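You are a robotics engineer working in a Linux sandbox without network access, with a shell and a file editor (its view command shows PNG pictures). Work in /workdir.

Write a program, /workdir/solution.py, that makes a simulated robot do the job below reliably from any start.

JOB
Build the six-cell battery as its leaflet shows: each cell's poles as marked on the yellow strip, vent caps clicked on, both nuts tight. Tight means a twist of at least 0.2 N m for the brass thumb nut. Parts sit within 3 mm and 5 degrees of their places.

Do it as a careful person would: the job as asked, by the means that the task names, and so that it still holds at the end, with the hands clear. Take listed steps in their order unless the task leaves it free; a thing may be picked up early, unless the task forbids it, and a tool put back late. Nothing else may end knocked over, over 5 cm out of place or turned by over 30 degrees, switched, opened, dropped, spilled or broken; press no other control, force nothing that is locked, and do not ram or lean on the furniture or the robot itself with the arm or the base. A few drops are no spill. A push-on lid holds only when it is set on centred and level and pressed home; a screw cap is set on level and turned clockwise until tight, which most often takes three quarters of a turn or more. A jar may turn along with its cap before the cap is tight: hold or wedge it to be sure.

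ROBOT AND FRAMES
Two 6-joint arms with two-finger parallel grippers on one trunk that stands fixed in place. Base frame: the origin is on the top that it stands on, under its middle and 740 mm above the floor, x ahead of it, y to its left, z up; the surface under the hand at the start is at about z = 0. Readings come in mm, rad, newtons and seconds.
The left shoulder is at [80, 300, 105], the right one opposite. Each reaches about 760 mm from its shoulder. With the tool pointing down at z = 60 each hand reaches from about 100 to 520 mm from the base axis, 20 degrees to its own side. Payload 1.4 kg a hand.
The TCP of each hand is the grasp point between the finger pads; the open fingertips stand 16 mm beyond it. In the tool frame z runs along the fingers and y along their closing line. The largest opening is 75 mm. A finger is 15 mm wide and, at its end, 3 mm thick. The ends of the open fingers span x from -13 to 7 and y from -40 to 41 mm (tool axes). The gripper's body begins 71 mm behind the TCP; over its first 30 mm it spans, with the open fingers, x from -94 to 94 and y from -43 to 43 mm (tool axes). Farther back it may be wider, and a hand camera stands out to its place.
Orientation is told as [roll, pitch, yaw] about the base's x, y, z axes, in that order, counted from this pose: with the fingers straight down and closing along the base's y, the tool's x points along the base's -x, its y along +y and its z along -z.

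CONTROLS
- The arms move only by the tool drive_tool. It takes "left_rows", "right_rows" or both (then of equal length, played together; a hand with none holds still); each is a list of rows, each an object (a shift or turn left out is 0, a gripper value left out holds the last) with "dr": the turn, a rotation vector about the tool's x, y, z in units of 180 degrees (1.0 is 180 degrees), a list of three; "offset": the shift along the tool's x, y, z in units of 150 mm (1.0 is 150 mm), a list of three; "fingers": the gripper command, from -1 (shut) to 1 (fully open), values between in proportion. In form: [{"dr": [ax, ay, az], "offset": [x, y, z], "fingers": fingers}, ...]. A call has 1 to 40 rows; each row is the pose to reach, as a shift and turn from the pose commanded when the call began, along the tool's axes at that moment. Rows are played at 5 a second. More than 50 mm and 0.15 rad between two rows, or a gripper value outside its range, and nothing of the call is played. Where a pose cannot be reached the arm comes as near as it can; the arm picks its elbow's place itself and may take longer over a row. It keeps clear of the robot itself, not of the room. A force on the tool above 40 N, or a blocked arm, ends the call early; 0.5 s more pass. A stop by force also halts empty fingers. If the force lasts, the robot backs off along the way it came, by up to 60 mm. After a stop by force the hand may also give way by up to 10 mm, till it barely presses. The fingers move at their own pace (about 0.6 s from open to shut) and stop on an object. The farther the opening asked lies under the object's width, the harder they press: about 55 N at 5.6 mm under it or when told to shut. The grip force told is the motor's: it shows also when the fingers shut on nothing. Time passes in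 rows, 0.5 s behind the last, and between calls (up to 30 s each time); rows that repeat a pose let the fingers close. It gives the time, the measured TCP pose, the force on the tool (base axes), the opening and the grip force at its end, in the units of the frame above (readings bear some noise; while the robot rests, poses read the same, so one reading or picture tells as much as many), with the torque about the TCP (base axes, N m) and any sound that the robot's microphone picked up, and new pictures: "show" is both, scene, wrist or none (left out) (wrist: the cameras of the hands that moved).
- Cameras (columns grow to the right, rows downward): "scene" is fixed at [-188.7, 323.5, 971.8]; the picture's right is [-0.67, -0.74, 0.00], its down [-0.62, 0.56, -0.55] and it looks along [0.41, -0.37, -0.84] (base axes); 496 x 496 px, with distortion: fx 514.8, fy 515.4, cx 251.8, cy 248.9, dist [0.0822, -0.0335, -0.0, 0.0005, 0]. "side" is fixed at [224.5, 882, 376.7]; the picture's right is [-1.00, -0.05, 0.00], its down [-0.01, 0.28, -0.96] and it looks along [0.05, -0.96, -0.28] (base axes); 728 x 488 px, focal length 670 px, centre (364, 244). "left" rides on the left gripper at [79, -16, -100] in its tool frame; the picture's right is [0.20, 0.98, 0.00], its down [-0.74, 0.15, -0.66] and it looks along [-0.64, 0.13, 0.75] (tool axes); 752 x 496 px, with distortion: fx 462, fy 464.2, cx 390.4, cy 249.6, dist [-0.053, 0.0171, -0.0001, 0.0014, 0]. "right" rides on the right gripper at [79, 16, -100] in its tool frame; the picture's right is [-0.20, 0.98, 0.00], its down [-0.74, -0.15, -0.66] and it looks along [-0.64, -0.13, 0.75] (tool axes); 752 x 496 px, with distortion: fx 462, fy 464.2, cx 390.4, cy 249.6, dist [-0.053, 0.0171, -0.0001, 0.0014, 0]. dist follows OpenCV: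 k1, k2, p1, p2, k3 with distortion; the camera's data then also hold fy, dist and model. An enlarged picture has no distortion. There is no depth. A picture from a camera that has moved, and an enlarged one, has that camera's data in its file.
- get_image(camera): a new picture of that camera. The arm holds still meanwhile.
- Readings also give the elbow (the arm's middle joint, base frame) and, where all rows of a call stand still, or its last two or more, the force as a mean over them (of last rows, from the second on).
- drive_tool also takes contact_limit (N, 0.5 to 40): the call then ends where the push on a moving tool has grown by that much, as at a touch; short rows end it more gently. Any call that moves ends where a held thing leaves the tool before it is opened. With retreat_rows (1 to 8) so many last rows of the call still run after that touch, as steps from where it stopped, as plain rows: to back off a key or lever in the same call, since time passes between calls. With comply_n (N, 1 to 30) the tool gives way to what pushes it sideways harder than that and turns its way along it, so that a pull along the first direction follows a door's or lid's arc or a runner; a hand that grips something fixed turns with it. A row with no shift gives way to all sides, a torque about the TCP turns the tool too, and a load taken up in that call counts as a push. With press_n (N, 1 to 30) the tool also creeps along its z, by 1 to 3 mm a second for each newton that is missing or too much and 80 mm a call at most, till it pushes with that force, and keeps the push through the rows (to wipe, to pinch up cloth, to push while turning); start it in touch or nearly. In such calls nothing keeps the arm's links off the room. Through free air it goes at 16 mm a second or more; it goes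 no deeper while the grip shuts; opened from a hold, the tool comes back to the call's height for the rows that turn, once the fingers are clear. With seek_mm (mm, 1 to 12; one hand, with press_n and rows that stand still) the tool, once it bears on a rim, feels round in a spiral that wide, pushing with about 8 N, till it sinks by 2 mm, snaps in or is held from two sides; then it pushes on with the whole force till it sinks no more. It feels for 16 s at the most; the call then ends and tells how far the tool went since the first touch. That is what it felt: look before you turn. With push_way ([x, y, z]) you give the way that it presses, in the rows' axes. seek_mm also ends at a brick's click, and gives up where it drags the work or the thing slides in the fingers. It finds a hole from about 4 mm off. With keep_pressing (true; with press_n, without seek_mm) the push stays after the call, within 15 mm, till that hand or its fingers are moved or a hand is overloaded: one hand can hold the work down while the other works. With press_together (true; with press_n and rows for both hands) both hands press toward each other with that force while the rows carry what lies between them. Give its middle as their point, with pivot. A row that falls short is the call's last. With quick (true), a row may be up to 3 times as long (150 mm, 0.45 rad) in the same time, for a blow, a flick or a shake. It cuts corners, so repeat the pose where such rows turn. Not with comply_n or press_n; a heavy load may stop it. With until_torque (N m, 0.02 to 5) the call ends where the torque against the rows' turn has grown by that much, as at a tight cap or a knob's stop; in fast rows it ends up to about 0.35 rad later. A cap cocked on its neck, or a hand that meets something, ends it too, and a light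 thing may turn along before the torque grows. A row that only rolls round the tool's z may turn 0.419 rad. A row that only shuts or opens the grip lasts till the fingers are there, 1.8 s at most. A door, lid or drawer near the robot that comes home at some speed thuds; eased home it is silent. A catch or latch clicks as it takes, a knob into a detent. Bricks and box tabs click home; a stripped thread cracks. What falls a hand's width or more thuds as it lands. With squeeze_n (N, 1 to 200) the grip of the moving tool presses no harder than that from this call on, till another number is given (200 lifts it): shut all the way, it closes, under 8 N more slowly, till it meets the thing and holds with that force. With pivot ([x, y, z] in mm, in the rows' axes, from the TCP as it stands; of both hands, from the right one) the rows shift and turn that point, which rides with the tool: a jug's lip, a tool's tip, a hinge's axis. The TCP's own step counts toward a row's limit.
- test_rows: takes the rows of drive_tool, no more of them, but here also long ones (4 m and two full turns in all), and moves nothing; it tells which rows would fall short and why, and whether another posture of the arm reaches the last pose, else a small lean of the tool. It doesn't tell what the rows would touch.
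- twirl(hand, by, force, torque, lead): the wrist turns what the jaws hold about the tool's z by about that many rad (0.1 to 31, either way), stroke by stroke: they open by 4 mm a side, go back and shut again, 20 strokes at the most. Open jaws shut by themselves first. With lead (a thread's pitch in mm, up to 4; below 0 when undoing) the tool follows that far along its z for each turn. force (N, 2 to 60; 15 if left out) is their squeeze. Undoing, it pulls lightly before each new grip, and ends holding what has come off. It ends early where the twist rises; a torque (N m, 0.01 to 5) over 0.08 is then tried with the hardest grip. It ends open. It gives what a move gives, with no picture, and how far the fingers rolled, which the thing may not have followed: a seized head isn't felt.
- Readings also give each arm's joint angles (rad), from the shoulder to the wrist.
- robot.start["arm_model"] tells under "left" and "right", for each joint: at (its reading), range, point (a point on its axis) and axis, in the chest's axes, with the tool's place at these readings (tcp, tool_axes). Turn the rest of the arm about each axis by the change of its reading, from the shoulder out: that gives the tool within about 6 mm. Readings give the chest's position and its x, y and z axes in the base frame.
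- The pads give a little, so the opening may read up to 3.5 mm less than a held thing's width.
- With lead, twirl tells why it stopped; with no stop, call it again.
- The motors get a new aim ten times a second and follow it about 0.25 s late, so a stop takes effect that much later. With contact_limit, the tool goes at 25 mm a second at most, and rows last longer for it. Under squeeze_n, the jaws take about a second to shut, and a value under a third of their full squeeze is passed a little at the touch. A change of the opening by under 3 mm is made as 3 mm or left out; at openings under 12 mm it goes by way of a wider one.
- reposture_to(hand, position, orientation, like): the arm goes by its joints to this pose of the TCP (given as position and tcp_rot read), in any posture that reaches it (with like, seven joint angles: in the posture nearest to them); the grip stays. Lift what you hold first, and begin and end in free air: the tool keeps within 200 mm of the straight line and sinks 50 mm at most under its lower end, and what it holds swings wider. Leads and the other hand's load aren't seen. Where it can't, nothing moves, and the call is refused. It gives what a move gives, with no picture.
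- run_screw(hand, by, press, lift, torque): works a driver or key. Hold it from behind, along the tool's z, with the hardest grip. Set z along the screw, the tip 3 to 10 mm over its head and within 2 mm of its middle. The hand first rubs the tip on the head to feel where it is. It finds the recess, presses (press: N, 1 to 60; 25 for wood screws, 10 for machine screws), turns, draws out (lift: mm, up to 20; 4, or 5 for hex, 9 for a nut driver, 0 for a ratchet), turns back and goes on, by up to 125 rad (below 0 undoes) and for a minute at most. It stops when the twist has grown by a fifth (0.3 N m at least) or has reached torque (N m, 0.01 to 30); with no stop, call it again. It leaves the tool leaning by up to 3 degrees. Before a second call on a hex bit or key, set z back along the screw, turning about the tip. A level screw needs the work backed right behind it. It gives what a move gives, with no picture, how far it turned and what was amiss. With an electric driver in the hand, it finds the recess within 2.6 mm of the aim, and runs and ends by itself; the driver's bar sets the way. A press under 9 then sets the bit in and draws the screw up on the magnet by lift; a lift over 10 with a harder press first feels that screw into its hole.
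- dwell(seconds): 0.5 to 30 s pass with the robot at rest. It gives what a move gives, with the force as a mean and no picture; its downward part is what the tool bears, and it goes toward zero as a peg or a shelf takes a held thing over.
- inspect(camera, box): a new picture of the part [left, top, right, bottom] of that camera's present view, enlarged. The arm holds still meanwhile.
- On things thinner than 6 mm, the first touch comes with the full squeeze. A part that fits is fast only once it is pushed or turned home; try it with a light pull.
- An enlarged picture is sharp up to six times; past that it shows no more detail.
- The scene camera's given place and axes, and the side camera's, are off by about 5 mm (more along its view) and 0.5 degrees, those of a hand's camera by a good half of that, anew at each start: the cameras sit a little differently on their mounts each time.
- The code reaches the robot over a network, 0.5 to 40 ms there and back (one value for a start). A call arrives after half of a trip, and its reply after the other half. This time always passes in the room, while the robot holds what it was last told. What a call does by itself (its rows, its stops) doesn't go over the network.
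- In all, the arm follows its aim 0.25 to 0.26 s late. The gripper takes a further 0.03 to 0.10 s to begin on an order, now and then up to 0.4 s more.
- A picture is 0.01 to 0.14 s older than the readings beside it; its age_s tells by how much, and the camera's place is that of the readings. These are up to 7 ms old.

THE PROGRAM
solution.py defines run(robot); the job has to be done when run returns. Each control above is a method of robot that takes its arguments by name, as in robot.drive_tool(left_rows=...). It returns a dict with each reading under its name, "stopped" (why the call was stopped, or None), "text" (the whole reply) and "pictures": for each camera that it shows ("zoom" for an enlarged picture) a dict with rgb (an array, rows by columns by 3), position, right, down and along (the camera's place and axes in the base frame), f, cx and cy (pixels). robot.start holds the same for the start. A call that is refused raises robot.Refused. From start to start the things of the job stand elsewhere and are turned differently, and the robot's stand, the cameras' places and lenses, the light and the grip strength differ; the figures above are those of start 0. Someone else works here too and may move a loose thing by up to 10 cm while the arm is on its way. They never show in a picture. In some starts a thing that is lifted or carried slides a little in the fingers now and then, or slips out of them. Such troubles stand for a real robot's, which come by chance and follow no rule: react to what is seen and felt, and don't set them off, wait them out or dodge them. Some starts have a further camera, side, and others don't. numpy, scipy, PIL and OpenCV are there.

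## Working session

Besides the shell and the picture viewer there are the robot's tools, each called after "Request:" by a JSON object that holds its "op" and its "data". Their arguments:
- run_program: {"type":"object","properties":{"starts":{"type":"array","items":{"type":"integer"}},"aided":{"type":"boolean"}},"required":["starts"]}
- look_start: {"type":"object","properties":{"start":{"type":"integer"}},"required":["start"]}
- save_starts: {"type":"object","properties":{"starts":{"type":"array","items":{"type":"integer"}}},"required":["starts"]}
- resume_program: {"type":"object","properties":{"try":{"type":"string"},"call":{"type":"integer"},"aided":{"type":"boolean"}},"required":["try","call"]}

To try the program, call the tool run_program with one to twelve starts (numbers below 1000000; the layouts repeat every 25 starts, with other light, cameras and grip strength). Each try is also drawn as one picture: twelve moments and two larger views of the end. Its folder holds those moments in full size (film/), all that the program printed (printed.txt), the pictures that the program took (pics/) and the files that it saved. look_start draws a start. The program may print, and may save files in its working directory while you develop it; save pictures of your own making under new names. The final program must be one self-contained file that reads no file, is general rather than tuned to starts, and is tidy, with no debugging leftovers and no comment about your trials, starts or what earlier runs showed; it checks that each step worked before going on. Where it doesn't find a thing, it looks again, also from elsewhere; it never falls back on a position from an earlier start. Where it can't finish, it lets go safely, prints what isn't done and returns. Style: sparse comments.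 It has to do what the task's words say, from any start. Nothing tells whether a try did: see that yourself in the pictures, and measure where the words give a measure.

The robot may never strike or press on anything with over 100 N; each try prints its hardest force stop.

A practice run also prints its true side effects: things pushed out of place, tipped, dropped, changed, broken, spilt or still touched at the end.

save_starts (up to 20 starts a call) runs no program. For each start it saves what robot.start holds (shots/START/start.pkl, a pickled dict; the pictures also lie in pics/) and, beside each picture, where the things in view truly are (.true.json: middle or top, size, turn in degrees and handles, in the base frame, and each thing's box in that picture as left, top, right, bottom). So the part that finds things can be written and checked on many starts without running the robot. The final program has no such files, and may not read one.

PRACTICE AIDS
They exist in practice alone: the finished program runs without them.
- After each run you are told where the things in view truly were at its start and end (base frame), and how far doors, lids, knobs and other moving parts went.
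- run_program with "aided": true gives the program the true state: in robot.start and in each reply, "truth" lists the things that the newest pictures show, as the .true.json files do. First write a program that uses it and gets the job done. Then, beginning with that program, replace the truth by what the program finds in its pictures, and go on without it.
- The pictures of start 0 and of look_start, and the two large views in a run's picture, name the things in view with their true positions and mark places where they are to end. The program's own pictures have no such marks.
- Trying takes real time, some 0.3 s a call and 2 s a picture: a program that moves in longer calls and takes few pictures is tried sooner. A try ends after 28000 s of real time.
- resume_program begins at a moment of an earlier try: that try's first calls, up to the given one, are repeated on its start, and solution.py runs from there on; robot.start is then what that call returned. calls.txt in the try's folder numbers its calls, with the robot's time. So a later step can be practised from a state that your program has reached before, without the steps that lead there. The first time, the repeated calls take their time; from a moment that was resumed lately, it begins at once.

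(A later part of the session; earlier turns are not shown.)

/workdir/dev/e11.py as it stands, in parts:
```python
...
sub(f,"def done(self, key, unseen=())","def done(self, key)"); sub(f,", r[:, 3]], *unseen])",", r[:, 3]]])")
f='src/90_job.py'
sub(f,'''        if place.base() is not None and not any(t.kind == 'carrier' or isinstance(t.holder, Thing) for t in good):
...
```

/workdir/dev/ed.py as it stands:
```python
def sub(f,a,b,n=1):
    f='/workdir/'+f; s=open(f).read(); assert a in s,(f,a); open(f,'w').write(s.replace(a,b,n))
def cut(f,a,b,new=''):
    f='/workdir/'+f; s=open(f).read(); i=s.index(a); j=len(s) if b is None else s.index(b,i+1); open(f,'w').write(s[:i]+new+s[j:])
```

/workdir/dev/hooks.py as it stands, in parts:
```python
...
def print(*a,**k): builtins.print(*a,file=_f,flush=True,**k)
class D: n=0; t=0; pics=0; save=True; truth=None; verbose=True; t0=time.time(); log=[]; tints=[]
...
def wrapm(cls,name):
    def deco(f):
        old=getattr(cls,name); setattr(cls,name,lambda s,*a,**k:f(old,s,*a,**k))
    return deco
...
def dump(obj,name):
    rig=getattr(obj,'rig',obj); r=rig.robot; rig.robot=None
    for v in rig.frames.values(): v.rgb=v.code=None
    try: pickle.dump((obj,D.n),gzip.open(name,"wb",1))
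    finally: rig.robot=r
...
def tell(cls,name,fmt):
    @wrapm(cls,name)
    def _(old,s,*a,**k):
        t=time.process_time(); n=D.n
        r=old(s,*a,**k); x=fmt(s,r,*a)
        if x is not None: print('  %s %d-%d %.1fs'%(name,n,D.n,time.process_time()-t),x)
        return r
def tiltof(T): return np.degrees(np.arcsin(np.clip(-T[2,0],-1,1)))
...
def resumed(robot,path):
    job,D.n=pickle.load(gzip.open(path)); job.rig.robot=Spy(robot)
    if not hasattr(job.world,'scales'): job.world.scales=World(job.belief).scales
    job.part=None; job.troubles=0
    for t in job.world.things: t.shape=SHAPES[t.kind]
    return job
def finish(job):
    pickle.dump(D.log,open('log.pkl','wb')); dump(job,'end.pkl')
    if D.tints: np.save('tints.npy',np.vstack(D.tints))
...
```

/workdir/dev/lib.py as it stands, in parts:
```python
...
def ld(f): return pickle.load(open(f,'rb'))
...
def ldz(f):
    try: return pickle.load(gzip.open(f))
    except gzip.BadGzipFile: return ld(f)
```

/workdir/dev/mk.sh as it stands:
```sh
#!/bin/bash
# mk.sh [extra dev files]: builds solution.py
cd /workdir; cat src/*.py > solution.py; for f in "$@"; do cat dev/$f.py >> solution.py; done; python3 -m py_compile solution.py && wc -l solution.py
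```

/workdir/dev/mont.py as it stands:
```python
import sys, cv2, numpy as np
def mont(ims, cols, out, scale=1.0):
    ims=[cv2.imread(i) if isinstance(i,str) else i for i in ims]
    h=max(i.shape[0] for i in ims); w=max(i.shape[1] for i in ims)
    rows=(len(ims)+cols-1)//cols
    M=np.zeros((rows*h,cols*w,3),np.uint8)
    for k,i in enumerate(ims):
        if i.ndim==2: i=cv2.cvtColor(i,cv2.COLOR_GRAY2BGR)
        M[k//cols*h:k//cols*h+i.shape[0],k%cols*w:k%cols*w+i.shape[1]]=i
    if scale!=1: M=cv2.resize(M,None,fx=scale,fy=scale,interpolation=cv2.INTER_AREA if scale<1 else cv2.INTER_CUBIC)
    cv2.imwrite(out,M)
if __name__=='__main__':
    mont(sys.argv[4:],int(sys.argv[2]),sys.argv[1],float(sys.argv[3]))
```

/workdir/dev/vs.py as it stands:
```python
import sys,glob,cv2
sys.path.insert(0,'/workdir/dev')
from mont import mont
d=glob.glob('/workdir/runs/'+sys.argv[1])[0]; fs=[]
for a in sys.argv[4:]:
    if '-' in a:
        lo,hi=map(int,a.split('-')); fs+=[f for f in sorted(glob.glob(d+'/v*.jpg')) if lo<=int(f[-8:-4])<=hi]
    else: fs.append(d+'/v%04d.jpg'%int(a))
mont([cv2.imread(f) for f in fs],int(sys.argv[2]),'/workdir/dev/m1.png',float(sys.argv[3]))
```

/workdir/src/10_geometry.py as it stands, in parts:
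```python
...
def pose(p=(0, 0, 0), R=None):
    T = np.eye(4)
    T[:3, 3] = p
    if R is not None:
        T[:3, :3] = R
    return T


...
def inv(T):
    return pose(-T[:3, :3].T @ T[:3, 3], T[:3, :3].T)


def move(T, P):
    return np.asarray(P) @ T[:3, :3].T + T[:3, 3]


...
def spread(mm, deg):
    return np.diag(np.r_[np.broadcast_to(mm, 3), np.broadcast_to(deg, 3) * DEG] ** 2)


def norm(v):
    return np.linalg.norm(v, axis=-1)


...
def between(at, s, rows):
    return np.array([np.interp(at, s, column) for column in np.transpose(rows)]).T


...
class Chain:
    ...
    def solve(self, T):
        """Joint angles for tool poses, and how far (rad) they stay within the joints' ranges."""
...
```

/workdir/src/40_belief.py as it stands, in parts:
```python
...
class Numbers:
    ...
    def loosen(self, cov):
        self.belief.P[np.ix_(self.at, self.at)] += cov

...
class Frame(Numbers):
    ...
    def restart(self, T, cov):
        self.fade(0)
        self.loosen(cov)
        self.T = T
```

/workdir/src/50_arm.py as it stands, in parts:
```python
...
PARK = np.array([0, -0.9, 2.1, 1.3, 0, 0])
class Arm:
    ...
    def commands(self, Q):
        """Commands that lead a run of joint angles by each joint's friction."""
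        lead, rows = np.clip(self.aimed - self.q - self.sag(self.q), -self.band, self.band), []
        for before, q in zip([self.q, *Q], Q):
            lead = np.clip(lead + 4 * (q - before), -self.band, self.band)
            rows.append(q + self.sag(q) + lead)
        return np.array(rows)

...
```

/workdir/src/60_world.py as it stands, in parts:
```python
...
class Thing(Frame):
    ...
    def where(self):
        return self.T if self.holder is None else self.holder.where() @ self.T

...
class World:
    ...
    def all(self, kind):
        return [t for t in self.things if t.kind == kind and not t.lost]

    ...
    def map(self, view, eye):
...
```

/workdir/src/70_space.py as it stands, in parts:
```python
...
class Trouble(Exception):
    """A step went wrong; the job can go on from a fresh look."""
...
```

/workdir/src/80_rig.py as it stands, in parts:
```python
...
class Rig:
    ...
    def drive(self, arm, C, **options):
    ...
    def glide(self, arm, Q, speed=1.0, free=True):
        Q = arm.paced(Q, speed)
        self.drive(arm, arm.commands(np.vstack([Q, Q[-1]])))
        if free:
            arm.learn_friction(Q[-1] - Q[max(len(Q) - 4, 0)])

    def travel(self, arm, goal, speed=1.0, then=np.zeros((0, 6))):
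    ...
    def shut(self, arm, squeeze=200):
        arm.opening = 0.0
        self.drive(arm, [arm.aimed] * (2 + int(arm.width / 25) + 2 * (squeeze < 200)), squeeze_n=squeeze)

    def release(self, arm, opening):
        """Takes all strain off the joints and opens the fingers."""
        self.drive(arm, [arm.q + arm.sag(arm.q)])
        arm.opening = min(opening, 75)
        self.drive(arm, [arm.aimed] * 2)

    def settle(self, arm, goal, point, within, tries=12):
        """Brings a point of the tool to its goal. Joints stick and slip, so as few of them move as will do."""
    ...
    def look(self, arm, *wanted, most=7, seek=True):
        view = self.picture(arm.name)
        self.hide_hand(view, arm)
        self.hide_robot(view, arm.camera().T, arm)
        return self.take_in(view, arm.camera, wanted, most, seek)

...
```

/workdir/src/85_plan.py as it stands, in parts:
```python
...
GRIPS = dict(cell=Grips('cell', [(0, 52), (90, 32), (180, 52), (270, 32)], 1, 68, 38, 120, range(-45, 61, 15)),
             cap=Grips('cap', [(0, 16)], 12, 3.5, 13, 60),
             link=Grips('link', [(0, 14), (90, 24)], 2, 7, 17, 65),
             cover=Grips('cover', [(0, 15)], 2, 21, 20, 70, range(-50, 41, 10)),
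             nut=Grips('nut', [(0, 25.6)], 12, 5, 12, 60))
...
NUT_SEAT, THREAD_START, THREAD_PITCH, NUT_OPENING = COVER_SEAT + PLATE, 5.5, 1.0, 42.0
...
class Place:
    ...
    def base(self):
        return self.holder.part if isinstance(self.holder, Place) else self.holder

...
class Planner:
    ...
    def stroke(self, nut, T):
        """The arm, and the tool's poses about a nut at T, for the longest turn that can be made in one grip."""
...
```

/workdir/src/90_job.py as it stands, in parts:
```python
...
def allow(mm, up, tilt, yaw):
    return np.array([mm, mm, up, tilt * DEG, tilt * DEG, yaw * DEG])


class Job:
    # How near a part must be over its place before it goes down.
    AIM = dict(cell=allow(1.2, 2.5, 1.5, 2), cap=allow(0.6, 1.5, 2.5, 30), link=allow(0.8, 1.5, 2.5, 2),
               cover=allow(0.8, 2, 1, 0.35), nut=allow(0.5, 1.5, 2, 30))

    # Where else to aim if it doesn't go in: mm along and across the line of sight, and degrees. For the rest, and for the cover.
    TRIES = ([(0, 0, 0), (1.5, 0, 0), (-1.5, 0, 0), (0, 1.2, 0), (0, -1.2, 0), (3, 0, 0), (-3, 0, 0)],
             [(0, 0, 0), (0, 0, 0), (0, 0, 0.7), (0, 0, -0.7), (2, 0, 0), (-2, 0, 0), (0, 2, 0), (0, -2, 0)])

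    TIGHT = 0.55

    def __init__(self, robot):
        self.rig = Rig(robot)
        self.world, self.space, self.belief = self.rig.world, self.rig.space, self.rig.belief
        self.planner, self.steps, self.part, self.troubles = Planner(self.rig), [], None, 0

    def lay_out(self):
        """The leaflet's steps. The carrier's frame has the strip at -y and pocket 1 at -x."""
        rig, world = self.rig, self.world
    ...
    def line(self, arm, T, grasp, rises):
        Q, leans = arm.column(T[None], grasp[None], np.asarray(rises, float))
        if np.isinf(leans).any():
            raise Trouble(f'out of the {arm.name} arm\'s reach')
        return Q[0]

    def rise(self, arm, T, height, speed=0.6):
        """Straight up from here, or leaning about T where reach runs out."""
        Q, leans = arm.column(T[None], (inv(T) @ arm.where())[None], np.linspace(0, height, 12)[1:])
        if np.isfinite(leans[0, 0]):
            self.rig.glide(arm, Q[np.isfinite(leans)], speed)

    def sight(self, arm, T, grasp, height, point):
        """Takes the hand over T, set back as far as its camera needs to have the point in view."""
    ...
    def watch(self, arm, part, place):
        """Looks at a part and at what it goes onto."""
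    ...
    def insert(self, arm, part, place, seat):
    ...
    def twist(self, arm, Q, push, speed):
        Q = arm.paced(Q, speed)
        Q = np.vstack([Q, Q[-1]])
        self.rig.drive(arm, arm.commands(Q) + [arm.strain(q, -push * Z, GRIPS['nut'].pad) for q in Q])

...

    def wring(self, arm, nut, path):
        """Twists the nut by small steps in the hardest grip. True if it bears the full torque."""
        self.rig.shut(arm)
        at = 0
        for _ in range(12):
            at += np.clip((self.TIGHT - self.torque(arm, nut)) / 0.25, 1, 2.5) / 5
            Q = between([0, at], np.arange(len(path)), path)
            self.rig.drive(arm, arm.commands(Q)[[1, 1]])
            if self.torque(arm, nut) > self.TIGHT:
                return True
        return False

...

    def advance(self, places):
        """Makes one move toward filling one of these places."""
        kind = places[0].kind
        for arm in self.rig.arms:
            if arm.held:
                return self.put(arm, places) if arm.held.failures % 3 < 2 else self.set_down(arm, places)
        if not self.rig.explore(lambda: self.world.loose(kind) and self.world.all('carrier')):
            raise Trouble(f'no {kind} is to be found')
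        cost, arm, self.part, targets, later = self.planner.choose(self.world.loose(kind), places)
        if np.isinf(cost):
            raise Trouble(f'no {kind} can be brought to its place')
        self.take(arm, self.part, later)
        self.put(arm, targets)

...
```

```bash
cd /workdir && export OMP_NUM_THREADS=1 && cat > dev/t19.py <<'E'
from lib import *
d=sys.argv[1]; L=ld(d+'/log.pkl'); job,n=ldz(d+'/end.pkl'); lo,hi=map(int,sys.argv[2:4])
for e in L:
    if lo<=e['n']<=hi:
        arm=job.rig.arms[e['arm']=='right']; T=arm.where(e['q']); A=arm.where(e['C'][-1])
        nut=min(job.world.all('nut'),key=lambda t:norm(t.where()[:3,3]-T[:3,3])); p=nut.where()[:3,3]
        ya=lambda T:np.degrees(np.arctan2(T[1,1],T[0,1]))
        print(e['n'],e['rows'],'yaw %.1f aim %.1f w %.1f tq %.2f'%(ya(T),ya(A),e['w'],e['Tq'][2]+np.cross(T[:3,3]-p,e['F'])[2]/1000),e['F'],e['Tq'],move(inv(T),p+11*Z).round(1))
E
cd dev; python3 t19.py ../runs/021_start4 806 864; echo; python3 t19.py ../runs/021_start4 935 1012 | awk 'NR<24 || NR>52'; cd ..; python3 dev/vs.py 021_start4 3 .7 713-720 810 925-934 1007
```

```text
807 5 yaw -142.8 aim -142.6 w 24.9 tq 0.01 [2.2 1.8 1.5] [-0.06 -0.04  0.01] [-0.9 -0.  10.1]
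808 30 yaw 53.5 aim 51.3 w 25.2 tq 0.18 [2.7 0.7 3. ] [ 0.04 -0.05  0.18] [ 0.7 -0.2  9.5]
809 1 yaw 53.6 aim 53.6 w 25.2 tq 0.04 [-1.  -0.1 -0.1] [ 0.03 -0.02  0.04] [ 0.5 -0.1  9.3]
810 2 yaw 53.6 aim 53.6 w 42.0 tq -0.02 [-1.6  0.4 -0.3] [-0.01  0.05 -0.02] [ 0.4 -0.3  9.4]
811 28 yaw -143.0 aim -142.6 w 42.0 tq -0.05 [3.7 1.2 2.1] [-0.02  0.03 -0.04] [ 1.4 -0.4  9.4]
813 5 yaw -142.8 aim -142.6 w 24.6 tq -0.05 [2.1 1.9 1.2] [-0.04  0.02 -0.05] [ 1.2 -0.2  9.8]
814 2 yaw -142.8 aim -142.6 w 24.1 tq -0.06 [2.3 1.5 0.9] [-0.04  0.13 -0.06] [ 1.2 -0.2  9.8]
815 2 yaw -144.0 aim -145.8 w 24.1 tq 0.29 [-3.6 -0.8  0.1] [ 0.08 -0.42  0.28] [ 2.  -0.1  9.7]
816 2 yaw -144.8 aim -146.8 w 24.1 tq 0.30 [-2.1 -0.8  0.1] [-0.01 -0.14  0.3 ] [1.4 0.1 9.8]
817 2 yaw -145.9 aim -147.8 w 24.1 tq 0.33 [-4.4 -1.5 -0.2] [ 0.12 -0.4   0.32] [ 1.1 -0.1  9.7]
818 2 yaw -146.4 aim -148.8 w 24.1 tq 0.31 [-1.6 -2.1  0.5] [-0.02  0.28  0.31] [1.8 0.5 9.7]
819 2 yaw -147.2 aim -149.8 w 24.1 tq 0.27 [-2.1 -1.1  0.1] [0.   0.03 0.27] [1.4 0.3 9.7]
820 2 yaw -148.4 aim -150.9 w 24.1 tq 0.34 [-3.6 -0.6 -0.2] [ 0.02 -0.03  0.34] [ 1.  -0.1  9.6]
821 2 yaw -149.6 aim -151.9 w 24.1 tq 0.37 [-2.9 -1.1  0.9] [-0.01 -0.09  0.37] [ 0.9 -0.1  9.6]
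822 2 yaw -150.7 aim -152.9 w 24.1 tq 0.35 [-4.2 -1.1  0.6] [ 0.15 -0.29  0.34] [1.3 0.1 9.7]
823 2 yaw -151.7 aim -153.9 w 24.1 tq 0.23 [-2.1  0.  -0.4] [-0.12  0.09  0.23] [1.2 0.  9.7]
824 2 yaw -152.9 aim -155.2 w 24.1 tq 0.36 [-3.5 -2.1 -0.2] [ 0.12 -0.13  0.35] [1.4 0.  9.7]
825 2 yaw -153.7 aim -156.2 w 24.1 tq 0.32 [-2.  -1.1 -1.2] [0.07 0.03 0.32] [1.6 0.  9.7]
826 2 yaw -154.8 aim -157.2 w 24.1 tq 0.36 [-2.3 -0.1  0. ] [0.09 0.13 0.36] [1.5 0.1 9.6]
827 1 yaw -154.9 aim -154.7 w 24.1 tq 0.08 [0.4 0.1 0.1] [ 0.04 -0.02  0.08] [ 1.4 -0.1  9.8]
828 2 yaw -154.9 aim -154.7 w 42.0 tq -0.04 [0.5 0.1 0.7] [-0.03  0.05 -0.04] [ 1.3 -0.   9.9]
829 7 yaw -143.1 aim -142.7 w 42.0 tq -0.05 [2.4 0.7 0.8] [ 0.    0.04 -0.05] [-1.3  0.2 10.2]
831 5 yaw -142.9 aim -142.7 w 25.2 tq -0.01 [2.5 1.8 1.5] [-0.03  0.06 -0.01] [-1.2  0.1 10.3]
832 30 yaw 53.6 aim 51.3 w 24.6 tq 0.24 [4.  0.  3.4] [0.04 0.05 0.24] [ 0.4 -0.1  9.5]
833 1 yaw 53.6 aim 53.6 w 24.6 tq 0.01 [ 0.  -0.1 -0.3] [-0.09  0.04  0.01] [0.3 0.1 9.4]
834 2 yaw 53.7 aim 53.6 w 41.5 tq -0.03 [1.6 0.1 1.1] [ 0.01  0.01 -0.03] [ 0.6 -0.2  9.4]
835 28 yaw -143.2 aim -142.7 w 41.5 tq -0.03 [3.5 1.9 1.5] [-0.01  0.02 -0.03] [-0.3 -1.  11.1]
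837 5 yaw -142.7 aim -142.7 w 25.2 tq 0.00 [2.3 0.3 1.8] [-0.03  0.05  0.  ] [-0.4  0.2 10.8]
838 3 yaw -142.7 aim -142.7 w 24.6 tq 0.01 [2.5 1.  2.4] [-0.04  0.19  0.01] [-0.4  0.2 10.8]
839 2 yaw -143.5 aim -145.4 w 24.6 tq 0.31 [-4.5 -2.8 -0.3] [ 0.17 -0.49  0.31] [ 0.7  0.5 10.4]
840 2 yaw -144.6 aim -146.4 w 24.6 tq 0.31 [-4.4 -3.  -0.6] [ 0.21 -0.4   0.3 ] [ 0.8  0.5 10.5]
841 2 yaw -145.5 aim -147.4 w 24.6 tq 0.38 [-3.2 -2.7  0.7] [ 0.15 -0.18  0.38] [ 0.7  0.9 10.5]
842 2 yaw -146.2 aim -148.4 w 24.6 tq 0.33 [-3.  -2.1 -0.2] [-0.04 -0.03  0.33] [ 0.4  0.8 10.6]
843 2 yaw -147.1 aim -149.4 w 24.6 tq 0.35 [-2.7 -2.4  0.6] [-0.02 -0.16  0.35] [ 0.7  0.8 10.5]
844 2 yaw -148.0 aim -150.4 w 24.6 tq 0.31 [-2.8 -2.9  0.3] [0.02 0.25 0.31] [ 0.4  0.7 10.6]
845 2 yaw -149.1 aim -151.4 w 24.6 tq 0.33 [-1.8 -2.2  0. ] [-0.01  0.28  0.33] [ 0.8  0.8 10.5]
846 2 yaw -150.1 aim -152.4 w 24.6 tq 0.42 [-4.8 -2.3  0. ] [ 0.15 -0.44  0.42] [ 0.5  0.6 10.4]
847 2 yaw -150.8 aim -153.4 w 24.6 tq 0.40 [-1.  -2.2  0.3] [0.01 0.23 0.4 ] [ 0.8  0.7 10.5]
848 2 yaw -152.0 aim -154.4 w 24.6 tq 0.42 [-2.2 -2.9 -0.6] [ 0.16 -0.08  0.42] [ 0.4  0.5 10.5]
849 2 yaw -152.9 aim -155.4 w 24.6 tq 0.43 [-3.4 -2.6 -0.3] [-0.02 -0.18  0.43] [ 0.7  0.6 10.5]
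850 2 yaw -154.0 aim -156.4 w 24.6 tq 0.40 [-1.8 -2.7 -0.4] [ 0.17 -0.18  0.4 ] [ 1.   0.6 10.5]
851 1 yaw -154.0 aim -153.9 w 24.6 tq 0.09 [ 0.3 -1.5  0.6] [0.03 0.01 0.09] [ 0.6  0.4 10.7]
852 2 yaw -154.0 aim -153.9 w 41.8 tq -0.00 [ 0.3 -0.8 -0.2] [ 0.   -0.04  0.  ] [ 0.5  0.4 10.8]
853 6 yaw -143.0 aim -142.6 w 41.8 tq -0.03 [2.6 0.1 1.5] [-0.04  0.05 -0.03] [ 0.4 -0.3  9.5]
855 5 yaw -142.7 aim -142.6 w 24.9 tq -0.00 [1.5 1.4 1.1] [ 0.02 -0.07  0.  ] [ 0.4 -0.2  9.5]
856 30 yaw 52.7 aim 51.3 w 25.2 tq 0.05 [2.8 0.2 2.9] [ 0.08 -0.02  0.05] [1.1 0.2 9.3]
857 1 yaw 52.6 aim 52.8 w 24.9 tq -0.05 [-1.  -0.2 -0.5] [ 0.02 -0.01 -0.05] [ 0.7 -0.1  9.2]
858 2 yaw 52.4 aim 52.8 w 42.0 tq 0.00 [ 0.3  0.3 -0.9] [-0.01  0.02  0.  ] [0.9 0.1 9.2]
859 28 yaw -143.2 aim -142.7 w 42.0 tq -0.04 [2.7 1.9 2.2] [-0.02  0.01 -0.04] [ 0.8  0.1 10.3]
861 5 yaw -142.7 aim -142.7 w 24.9 tq 0.06 [1.3 1.2 2. ] [ 0.02 -0.05  0.06] [ 0.9  0.2 10.2]
862 30 yaw 52.7 aim 51.3 w 25.2 tq 0.09 [3.9 0.6 1.7] [0.02 0.   0.09] [0.7 0.2 9.5]
863 1 yaw 52.4 aim 52.8 w 25.2 tq -0.09 [ 1.1 -0.3  0. ] [-0.02  0.02 -0.09] [0.4 0.  9.4]
864 2 yaw 52.6 aim 52.8 w 42.0 tq -0.01 [ 0.6 -0.8 -1. ] [-0.03  0.   -0.01] [0.4 0.1 9.4]

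935 2 yaw 122.5 aim 122.9 w 41.8 tq -0.01 [-0.5  0.2 -1.4] [ 0.03  0.01 -0.01] [ 3.6  0.2 12.9]
936 5 yaw 122.4 aim 122.9 w 24.9 tq -0.03 [-0.7  1.2 -0.5] [ 0.   -0.06 -0.02] [ 3.7 -0.5 13.1]
937 28 yaw -27.0 aim -28.5 w 24.6 tq 0.28 [-4.2  1.8 -0.2] [-0.02 -0.07  0.24] [-0.2  0.4 14.7]
938 1 yaw -27.2 aim -27.0 w 24.6 tq 0.07 [-0.6 -0.7  0.5] [0.08 0.07 0.07] [ 0.4  0.4 14.9]
939 2 yaw -27.3 aim -27.0 w 41.8 tq 0.03 [0.  0.1 0. ] [0.01 0.02 0.03] [ 0.6  0.4 14.8]
940 26 yaw 121.8 aim 122.1 w 41.8 tq -0.07 [-2.   4.2 -2.4] [-0.07  0.02 -0.05] [ 3.5 -1.9 13.3]
942 2 yaw 121.5 aim 120.6 w 41.8 tq 0.04 [-0.5  0.2  1. ] [0.08 0.01 0.04] [ 2.1  0.4 11.6]
943 5 yaw 121.2 aim 120.6 w 24.9 tq 0.08 [-0.2  0.1  1.4] [0.02 0.04 0.08] [ 1.5  0.1 11.6]
944 2 yaw 121.2 aim 120.6 w 24.4 tq 0.09 [0.5 0.  2.7] [0.03 0.07 0.09] [ 1.5  0.  11.6]
945 2 yaw 121.0 aim 119.4 w 24.4 tq 0.15 [ 1.9 -3.3  2.7] [-0.12  0.03  0.13] [ 1.8  0.1 12.1]
946 2 yaw 119.5 aim 117.9 w 24.4 tq 0.20 [ 1.5 -2.3  2.2] [-0.2  -0.09  0.19] [ 2.2 -0.  11.9]
947 2 yaw 118.1 aim 116.6 w 24.4 tq 0.23 [ 0.8 -3.   2.2] [-0.19 -0.07  0.22] [ 2.6 -0.2 11.8]
948 2 yaw 116.9 aim 115.3 w 24.4 tq 0.22 [ 1.4 -3.   2.3] [-0.08  0.12  0.21] [ 2.5 -0.2 11.7]
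949 2 yaw 115.9 aim 114.0 w 24.4 tq 0.24 [ 0.9 -2.9  1.6] [-0.15 -0.11  0.23] [ 2.6 -0.3 11.8]
950 2 yaw 114.6 aim 112.8 w 24.4 tq 0.21 [ 1.8 -2.3  1.8] [-0.2   0.13  0.2 ] [ 2.8 -0.4 11.7]
951 2 yaw 113.4 aim 111.4 w 24.4 tq 0.23 [ 1.7 -2.8  1. ] [-0.25  0.02  0.22] [ 2.5 -0.3 11.9]
952 2 yaw 111.7 aim 110.1 w 24.4 tq 0.22 [ 2.  -2.7  2.3] [-0.06  0.06  0.21] [ 3.2 -0.7 11.5]
953 2 yaw 110.7 aim 108.8 w 24.4 tq 0.24 [ 2.2 -2.2  1.6] [-0.21  0.01  0.23] [ 2.9 -0.5 11.8]
954 2 yaw 109.2 aim 107.6 w 24.4 tq 0.25 [ 0.8 -2.5  1.7] [-0.1  -0.07  0.24] [ 3.2 -0.7 11.5]
955 2 yaw 108.1 aim 106.4 w 24.4 tq 0.24 [ 0.6 -1.5  0.7] [-0.23 -0.12  0.23] [ 3.  -0.6 11.7]
956 2 yaw 106.7 aim 105.1 w 24.4 tq 0.23 [ 2.2 -2.8  1.2] [-0.1   0.02  0.22] [ 3.2 -0.8 11.6]
957 1 yaw 106.6 aim 106.7 w 24.4 tq 0.07 [-0.1  1.5 -0.4] [-0.11  0.    0.08] [ 2.5 -0.3 11.7]
958 2 yaw 106.6 aim 106.7 w 42.3 tq -0.00 [0.1 0.3 0.1] [-0.06  0.03  0.  ] [ 2.7 -0.5 11.5]
992 3 yaw 122.0 aim 122.1 w 24.9 tq 0.00 [1.5 0.5 1.1] [-0.11  0.03  0.  ] [ 1.3  0.1 12.1]
993 2 yaw 120.2 aim 119.2 w 24.9 tq 0.38 [ 3.5 -4.   3.5] [0.23 0.29 0.36] [ 2.3 -0.3 11.7]
994 2 yaw 119.5 aim 118.1 w 24.9 tq 0.30 [ 1.9 -2.8  2.5] [0.03 0.08 0.28] [ 2.1 -0.3 11.7]
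995 2 yaw 118.1 aim 117.1 w 24.9 tq 0.32 [ 1.7 -3.   3.3] [0.13 0.09 0.3 ] [ 2.4 -0.4 11.5]
996 2 yaw 117.3 aim 116.2 w 24.9 tq 0.33 [ 2.2 -3.4  2.4] [0.09 0.11 0.31] [ 2.5 -0.5 11.4]
997 2 yaw 117.1 aim 115.2 w 24.9 tq 0.25 [ 0.8 -3.4  2.4] [-0.18 -0.21  0.24] [ 3.  -0.6 11.3]
998 2 yaw 115.5 aim 114.0 w 24.9 tq 0.28 [ 1.9 -3.   2.6] [-0.01  0.15  0.27] [ 2.8 -0.5 11.5]
999 2 yaw 114.8 aim 112.9 w 24.9 tq 0.31 [ 0.9 -2.8  2.4] [-0.11 -0.18  0.3 ] [ 3.  -0.7 11.4]
1000 2 yaw 113.9 aim 111.9 w 24.9 tq 0.29 [ 0.7 -2.1  1.7] [-0.11 -0.14  0.28] [ 3.  -0.7 11.4]
1001 2 yaw 112.3 aim 110.8 w 24.9 tq 0.32 [ 0.8 -3.5  3.3] [-0.04  0.02  0.3 ] [ 2.7 -0.6 11.6]
1002 2 yaw 111.6 aim 109.8 w 24.9 tq 0.27 [ 0.3 -2.7  1.8] [-0.13 -0.2   0.26] [ 3.  -0.8 11.4]
1003 2 yaw 110.0 aim 108.7 w 24.9 tq 0.33 [ 1.  -3.7  2.7] [0.08 0.1  0.31] [ 3.  -0.7 11.6]
1004 2 yaw 109.7 aim 107.7 w 24.9 tq 0.26 [ 1.5 -2.6  1.2] [-0.09 -0.18  0.25] [ 3.1 -0.8 11.5]
1005 1 yaw 109.5 aim 109.6 w 24.9 tq 0.03 [-0.2  0.2  0.2] [-0.17 -0.09  0.03] [ 2.2 -0.7 11.8]
1006 2 yaw 109.5 aim 109.6 w 41.8 tq -0.00 [ 0.1  0.3 -0.6] [0.02 0.01 0.  ] [ 2.3 -0.8 11.7]
1007 7 yaw 121.9 aim 122.0 w 41.8 tq -0.05 [-1.1  3.5 -2.1] [-0.04  0.02 -0.03] [ 1.4 -0.1 11.9]
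1009 5 yaw 121.9 aim 122.0 w 24.6 tq -0.03 [-1.1  3.1 -0.2] [-0.14  0.02 -0.01] [ 1.4  0.1 11.9]
1010 28 yaw -29.4 aim -28.6 w 0.0 tq 0.01 [ 0.8 -0.4  0.2] [-0.03 -0.02  0.  ] [18.3  2.7  6.1][ WARN:0@0.018] global loadsave.cpp:275 findDecoder imread_('/workdir/runs/021_start4/v0810.jpg'): can't open/read file: check file path/integrity
[ WARN:0@0.025] global loadsave.cpp:275 findDecoder imread_('/workdir/runs/021_start4/v1007.jpg'): can't open/read file: check file path/integrity
Traceback (most recent call last):
  File "/workdir/dev/vs.py", line 9, in <module>
    mont([cv2.imread(f) for f in fs],int(sys.argv[2]),'/workdir/dev/m1.png',float(sys.argv[3]))
    ~~~~^^^^^^^^^^^^^^^^^^^^^^^^^^^^^^^^^^^^^^^^^^^^^^^^^^^^^^^^^^^^^^^^^^^^^^^^^^^^^^^^^^^^^^^
  File "/workdir/dev/mont.py", line 4, in mont
    h=max(i.shape[0] for i in ims); w=max(i.shape[1] for i in ims)
  File "/workdir/dev/mont.py", line 4, in <genexpr>
    h=max(i.shape[0] for i in ims); w=max(i.shape[1] for i in ims)
          ^^^^^^^
AttributeError: 'NoneType' object has no attribute 'shape'
```

View /workdir/dev/m1.png

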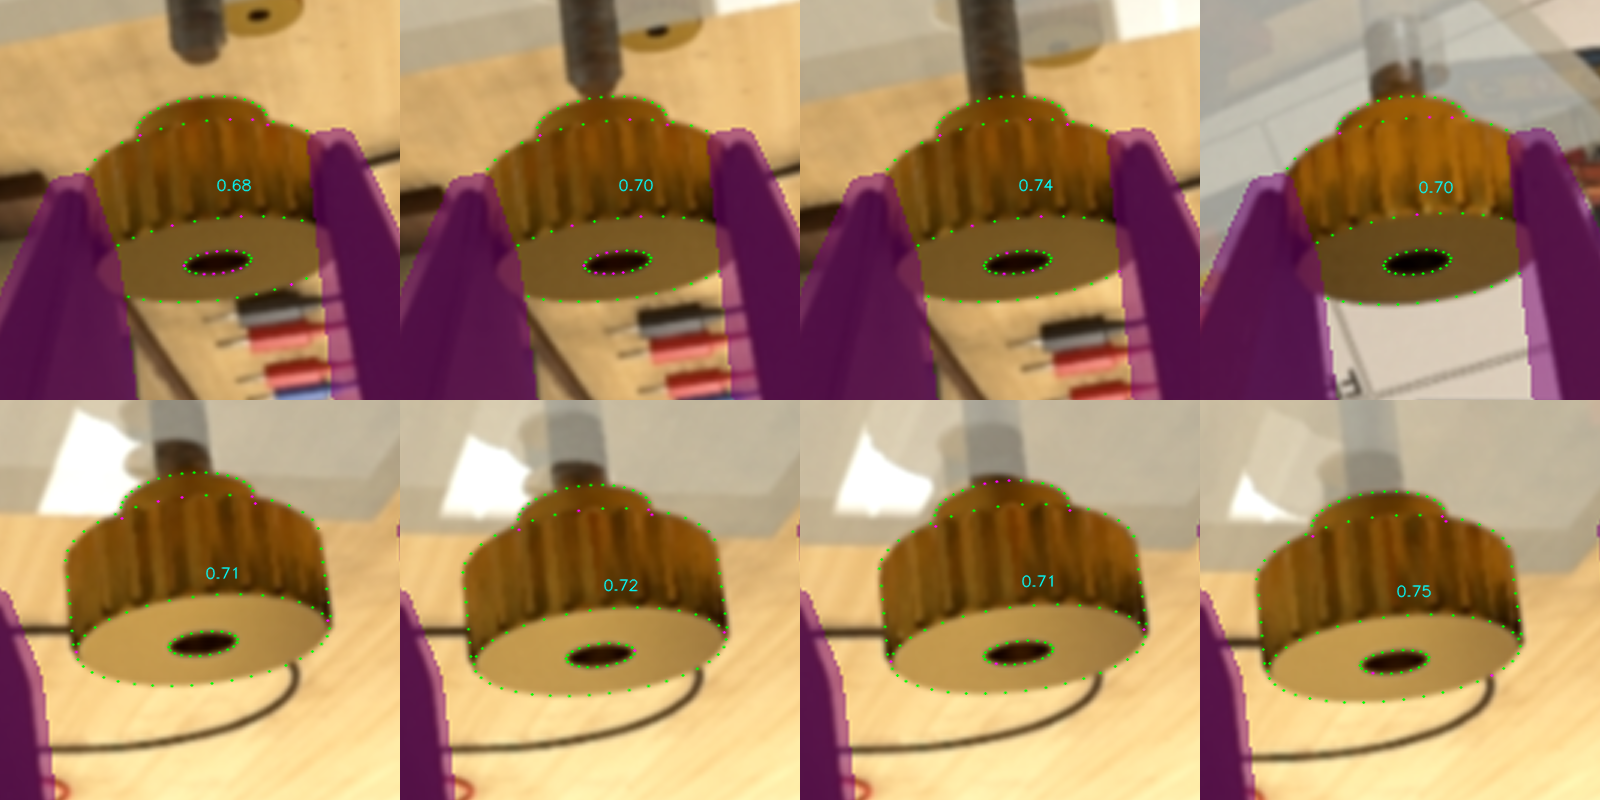

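```bash
cd /workdir && cat > /tmp/e.py <<'E'
import sys; sys.path.insert(0,'/workdir/dev')
from ed import *
f='src/90_job.py'
sub(f,"    TIGHT = 0.55\n","    # Twists (N m) as read, with the joints' friction: from where a nut bears, and where it is well tight.\n    SNUG, TIGHT = 0.18, 0.5\n")
cut(f,"    def wring(self","    def advance(self",'''    def wring(self, arm, nut, path, torque, near):
        """One stroke, in shorter steps near the seat and in the hardest grip once the nut bears. Returns its last twist."""
        at, end, firm = 0, len(path) - 1, torque > self.SNUG
        self.rig.shut(arm, 200 if firm else 25)
        if not 22 < arm.width < 27.5:
            raise Trouble('the fingers missed a nut')
        last = 0
        while at < end:
            degrees = np.clip((0.9 - last) / 0.2, 1, 4) if firm else 30 if near else 360
            to = min(at + degrees / 5, end)
            Q = between(np.linspace(at, to, 2 + int(to - at)), np.arange(end + 1), path)
            if firm:
                self.rig.drive(arm, arm.commands(Q)[[-1, -1]])
            else:
                self.twist(arm, Q[1:], 1, 0.9)
            at, before, last = to, last, self.torque(arm, nut)
            torque = min((before + last) / 2, last) if firm else min(last, self.TIGHT)
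            if torque > self.TIGHT:
                break
            if torque > self.SNUG and not firm and at < end:
                self.rig.shut(arm)
                firm = True
        self.rig.release(arm, NUT_OPENING)
        if torque <= self.TIGHT:
            self.rig.glide(arm, path[::-1])
        nut.T = nut.T @ pose(-THREAD_PITCH * at / 72 * Z)
        nut.loosen(spread((0, 0, 0.3), 0))
        return torque

    def screw(self, place, level=None):
        """Runs a nut down, stroke by stroke, to that height over the level cover; or else till it is tight."""
        rig, nut, cover = self.rig, place.part, self.steps[-2][0].part
        self.part, height = nut, lambda: nut.T[2, 3] - NUT_SEAT
        nut.restart(pose((place.T[0, 3], 0, nut.T[2, 3])), spread((0.2, 0.2, 1), 0.3))
        arm, poses = self.planner.stroke(nut, place.where() @ pose(-THREAD_START * Z))
        arm.opening = NUT_OPENING
        self.sight(arm, nut.where(), poses[0], 60, nut.where()[:3, 3])
        rig.look(arm, nut, place.base())
        rig.travel(arm, self.line(arm, nut.where(), poses[0], [17])[0], 0.6)
        if not self.watch(arm, nut, place):
            raise Trouble(f'{place.name} is not under the hand')
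        rig.glide(arm, self.line(arm, nut.where(), poses[0], [8, 0]), 0.3)
        torque = self.TIGHT * place.tight
        for _ in range(6 + 900 // len(poses)):
            cover.loosen(spread(0.15, 0.05))
            self.watch(arm, nut, place)
            if level is not None and height() < level + 2 * (torque > self.SNUG):
                break
            rig.settle(arm, nut.where() @ poses[0], GRIPS['nut'].pad, allow(2, 1.5, 3, 6), 3)
            torque = self.wring(arm, nut, arm.solve(nut.where() @ poses)[0], torque, height() < 1.5 or torque > self.SNUG)
            place.tight = torque > self.TIGHT
            if place.tight:
                break
        else:
            raise Trouble(f'{place.name} does not run down')
        self.rise(arm, nut.where(), 50, 0.4)

''')
E
python3 /tmp/e.py; cat > dev/r_res.py <<'E'
TQ=[]
@wrapm(Job,'torque')
def _(old,s,*a):
    r=old(s,*a); TQ.append(r); return r
def _w(s,r,arm,nut,*a):
    t=np.array(TQ); TQ.clear(); return 'torque %.2f h %.2f %s'%(r,nut.T[2,3]-NUT_SEAT,(100*t).round().astype(int))
tell(Job,'wring',_w)
tell(Planner,'stroke',lambda s,r,*a:'%s %d deg tilt %.0f'%(r[0].name,5*len(r[1])-5,tiltof(r[1][0])))
def run(robot):
    job=resumed(robot,'/workdir/runs/021_start4/job0713.pkl')
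    try:
        a,b=job.steps[-1]
        for p,l in ((b,None),(a,None),(b,None)):
            dump(job,'job%04d.pkl'%D.n); print('SCREW',p.name,l,D.n,D.t); job.screw(p,l)
        for arm in job.rig.arms: job.rig.travel(arm,PARK)
    except Exception as e: print(traceback.format_exc()); builtins.print(repr(e))
    finish(job)
E
dev/mk.sh hooks r_res
```

```text
2205 solution.py
```

Request:
{"op": "resume_program", "data": {"try": "021_start4", "call": 713}}

```text
start 4: the program ran to its end; ended at 1609 s after 280 calls; force stops 0; side effects: none; picture: runs/022_start4/film.png
truly, at the start (base frame, mm): blue cell carrier middle [354.0, -104.0, 72.0], turned -88.0 degrees; wet cell middle [324.0, 335.0, 53.0], turned 72.0 degrees; wet cell middle [407.0, 152.0, 53.0], turned 16.0 degrees; wet cell middle [498.0, 184.0, 53.0], turned -38.0 degrees; wet cell middle [198.0, -3.0, 53.0], turned 17.0 degrees; wet cell middle [561.0, 268.0, 53.0], turned -20.0 degrees; wet cell middle [459.0, 268.0, 53.0], turned -78.0 degrees; cell link middle [448.0, -281.0, 12.0], turned -41.0 degrees; cell link middle [188.0, -490.0, 12.0], turned -7.0 degrees; cell link middle [576.0, -453.0, 12.0], turned -4.0 degrees; cell link middle [121.0, -41.0, 12.0], turned -160.0 degrees; cell link middle [140.0, -184.0, 12.0], turned -57.0 degrees; clear cover middle [467.0, -62.0, 20.0], turned -88.0 degrees; vent cap middle [528.0, -411.0, 8.0], turned 92.0 degrees; vent cap middle [231.0, -305.0, 8.0], turned 39.0 degrees; vent cap middle [484.0, -389.0, 8.0], turned -143.0 degrees
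truly, at the end (base frame, mm): blue cell carrier middle [353.0, -104.0, 72.0], turned -88.0 degrees; wet cell middle [352.0, -41.0, 61.0], turned 92.0 degrees; wet cell middle [350.0, 1.0, 61.0], turned -88.0 degrees; wet cell middle [357.0, -209.0, 60.0], turned 92.0 degrees; wet cell middle [355.0, -167.0, 60.0], turned -88.0 degrees; wet cell middle [354.0, -125.0, 60.0], turned 92.0 degrees; wet cell middle [353.0, -83.0, 60.0], turned -88.0 degrees; cell link middle [337.0, -146.0, 112.0], turned -88.0 degrees; cell link middle [334.0, -62.0, 112.0], turned -89.0 degrees; cell link middle [373.0, -188.0, 112.0], turned 92.0 degrees; cell link middle [371.0, -104.0, 112.0], turned -89.0 degrees; cell link middle [367.0, -20.0, 113.0], turned -87.0 degrees; clear cover middle [355.0, -105.0, 144.0], turned -88.0 degrees; vent cap middle [355.0, -167.0, 106.0], turned 151.0 degrees; vent cap middle [354.0, -125.0, 106.0], turned 103.0 degrees; vent cap middle [353.0, -83.0, 106.0], turned -80.0 degrees
```

```bash
cd /workdir && grep -v "look\|settle\|watch" runs/022_start4/log.txt | cut -c1-250 | head -70
```

```text
SCREW thumb nut 2 None 713 0
  stroke 713-713 0.7s right 165 deg tilt -0
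  wring 721-726 0.1s torque 0.04 h 4.90 [4]
  wring 728-733 0.1s torque 0.03 h 4.43 [3]
  wring 734-739 0.1s torque 0.01 h 3.92 [1]
  wring 740-745 0.1s torque 0.06 h 3.57 [6]
  wring 746-751 0.1s torque 0.06 h 3.15 [6]
  wring 752-757 0.1s torque 0.03 h 2.69 [3]
  wring 758-763 0.1s torque 0.06 h 2.24 [6]
  wring 764-769 0.1s torque 0.07 h 1.81 [7]
  wring 770-775 0.1s torque 0.07 h 1.41 [7]
  wring 776-786 0.1s torque 0.05 h 0.95 [8 6 7 6 8 5]
  wring 787-797 0.1s torque 0.07 h 0.56 [4 5 7 5 4 7]
  wring 798-808 0.1s torque 0.05 h 0.10 [7 8 2 1 6 5]
  wring 809-819 0.1s torque 0.06 h -0.37 [ 4  7  6  7 10  6]
  wring 820-845 0.1s torque 0.39 h -0.71 [ 6 15 18 20 26 26 24 30 29 31 33 30 33 32 36 35 35 39 40 39]
  wring 846-859 0.1s torque 0.51 h -0.49 [37 41 41 45 44 42 46 45 52 51]
SCREW thumb nut 1 None 860 1446.2
  stroke 860-860 0.9s left 150 deg tilt 34
  wring 868-895 0.1s torque 0.17 h 0.83 [17 17 20 24 23 24 23 23 19 25 26 25 24 22 23 23 23 22 26 25 24 17]
  wring 898-946 0.2s torque 0.33 h 0.32 [24 26 25 28 29 31 31 30 23 25 27 28 29 31 31 29 34 33 34 30 33 30 35 34 31 38 39 32 35 34 32 31 31 32 35 36 36 37 31 38 42 33 33]
  wring 949-976 0.1s torque 0.52 h 0.19 [33 34 24 36 33 37 40 37 40 43 43 42 40 44 39 46 44 47 42 49 41 47 52 53]
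SCREW thumb nut 2 None 977 1580.1
  stroke 977-977 0.7s right 165 deg tilt -0
  wring 984-989 0.0s torque 0.62 h -0.55 [52 72]
```

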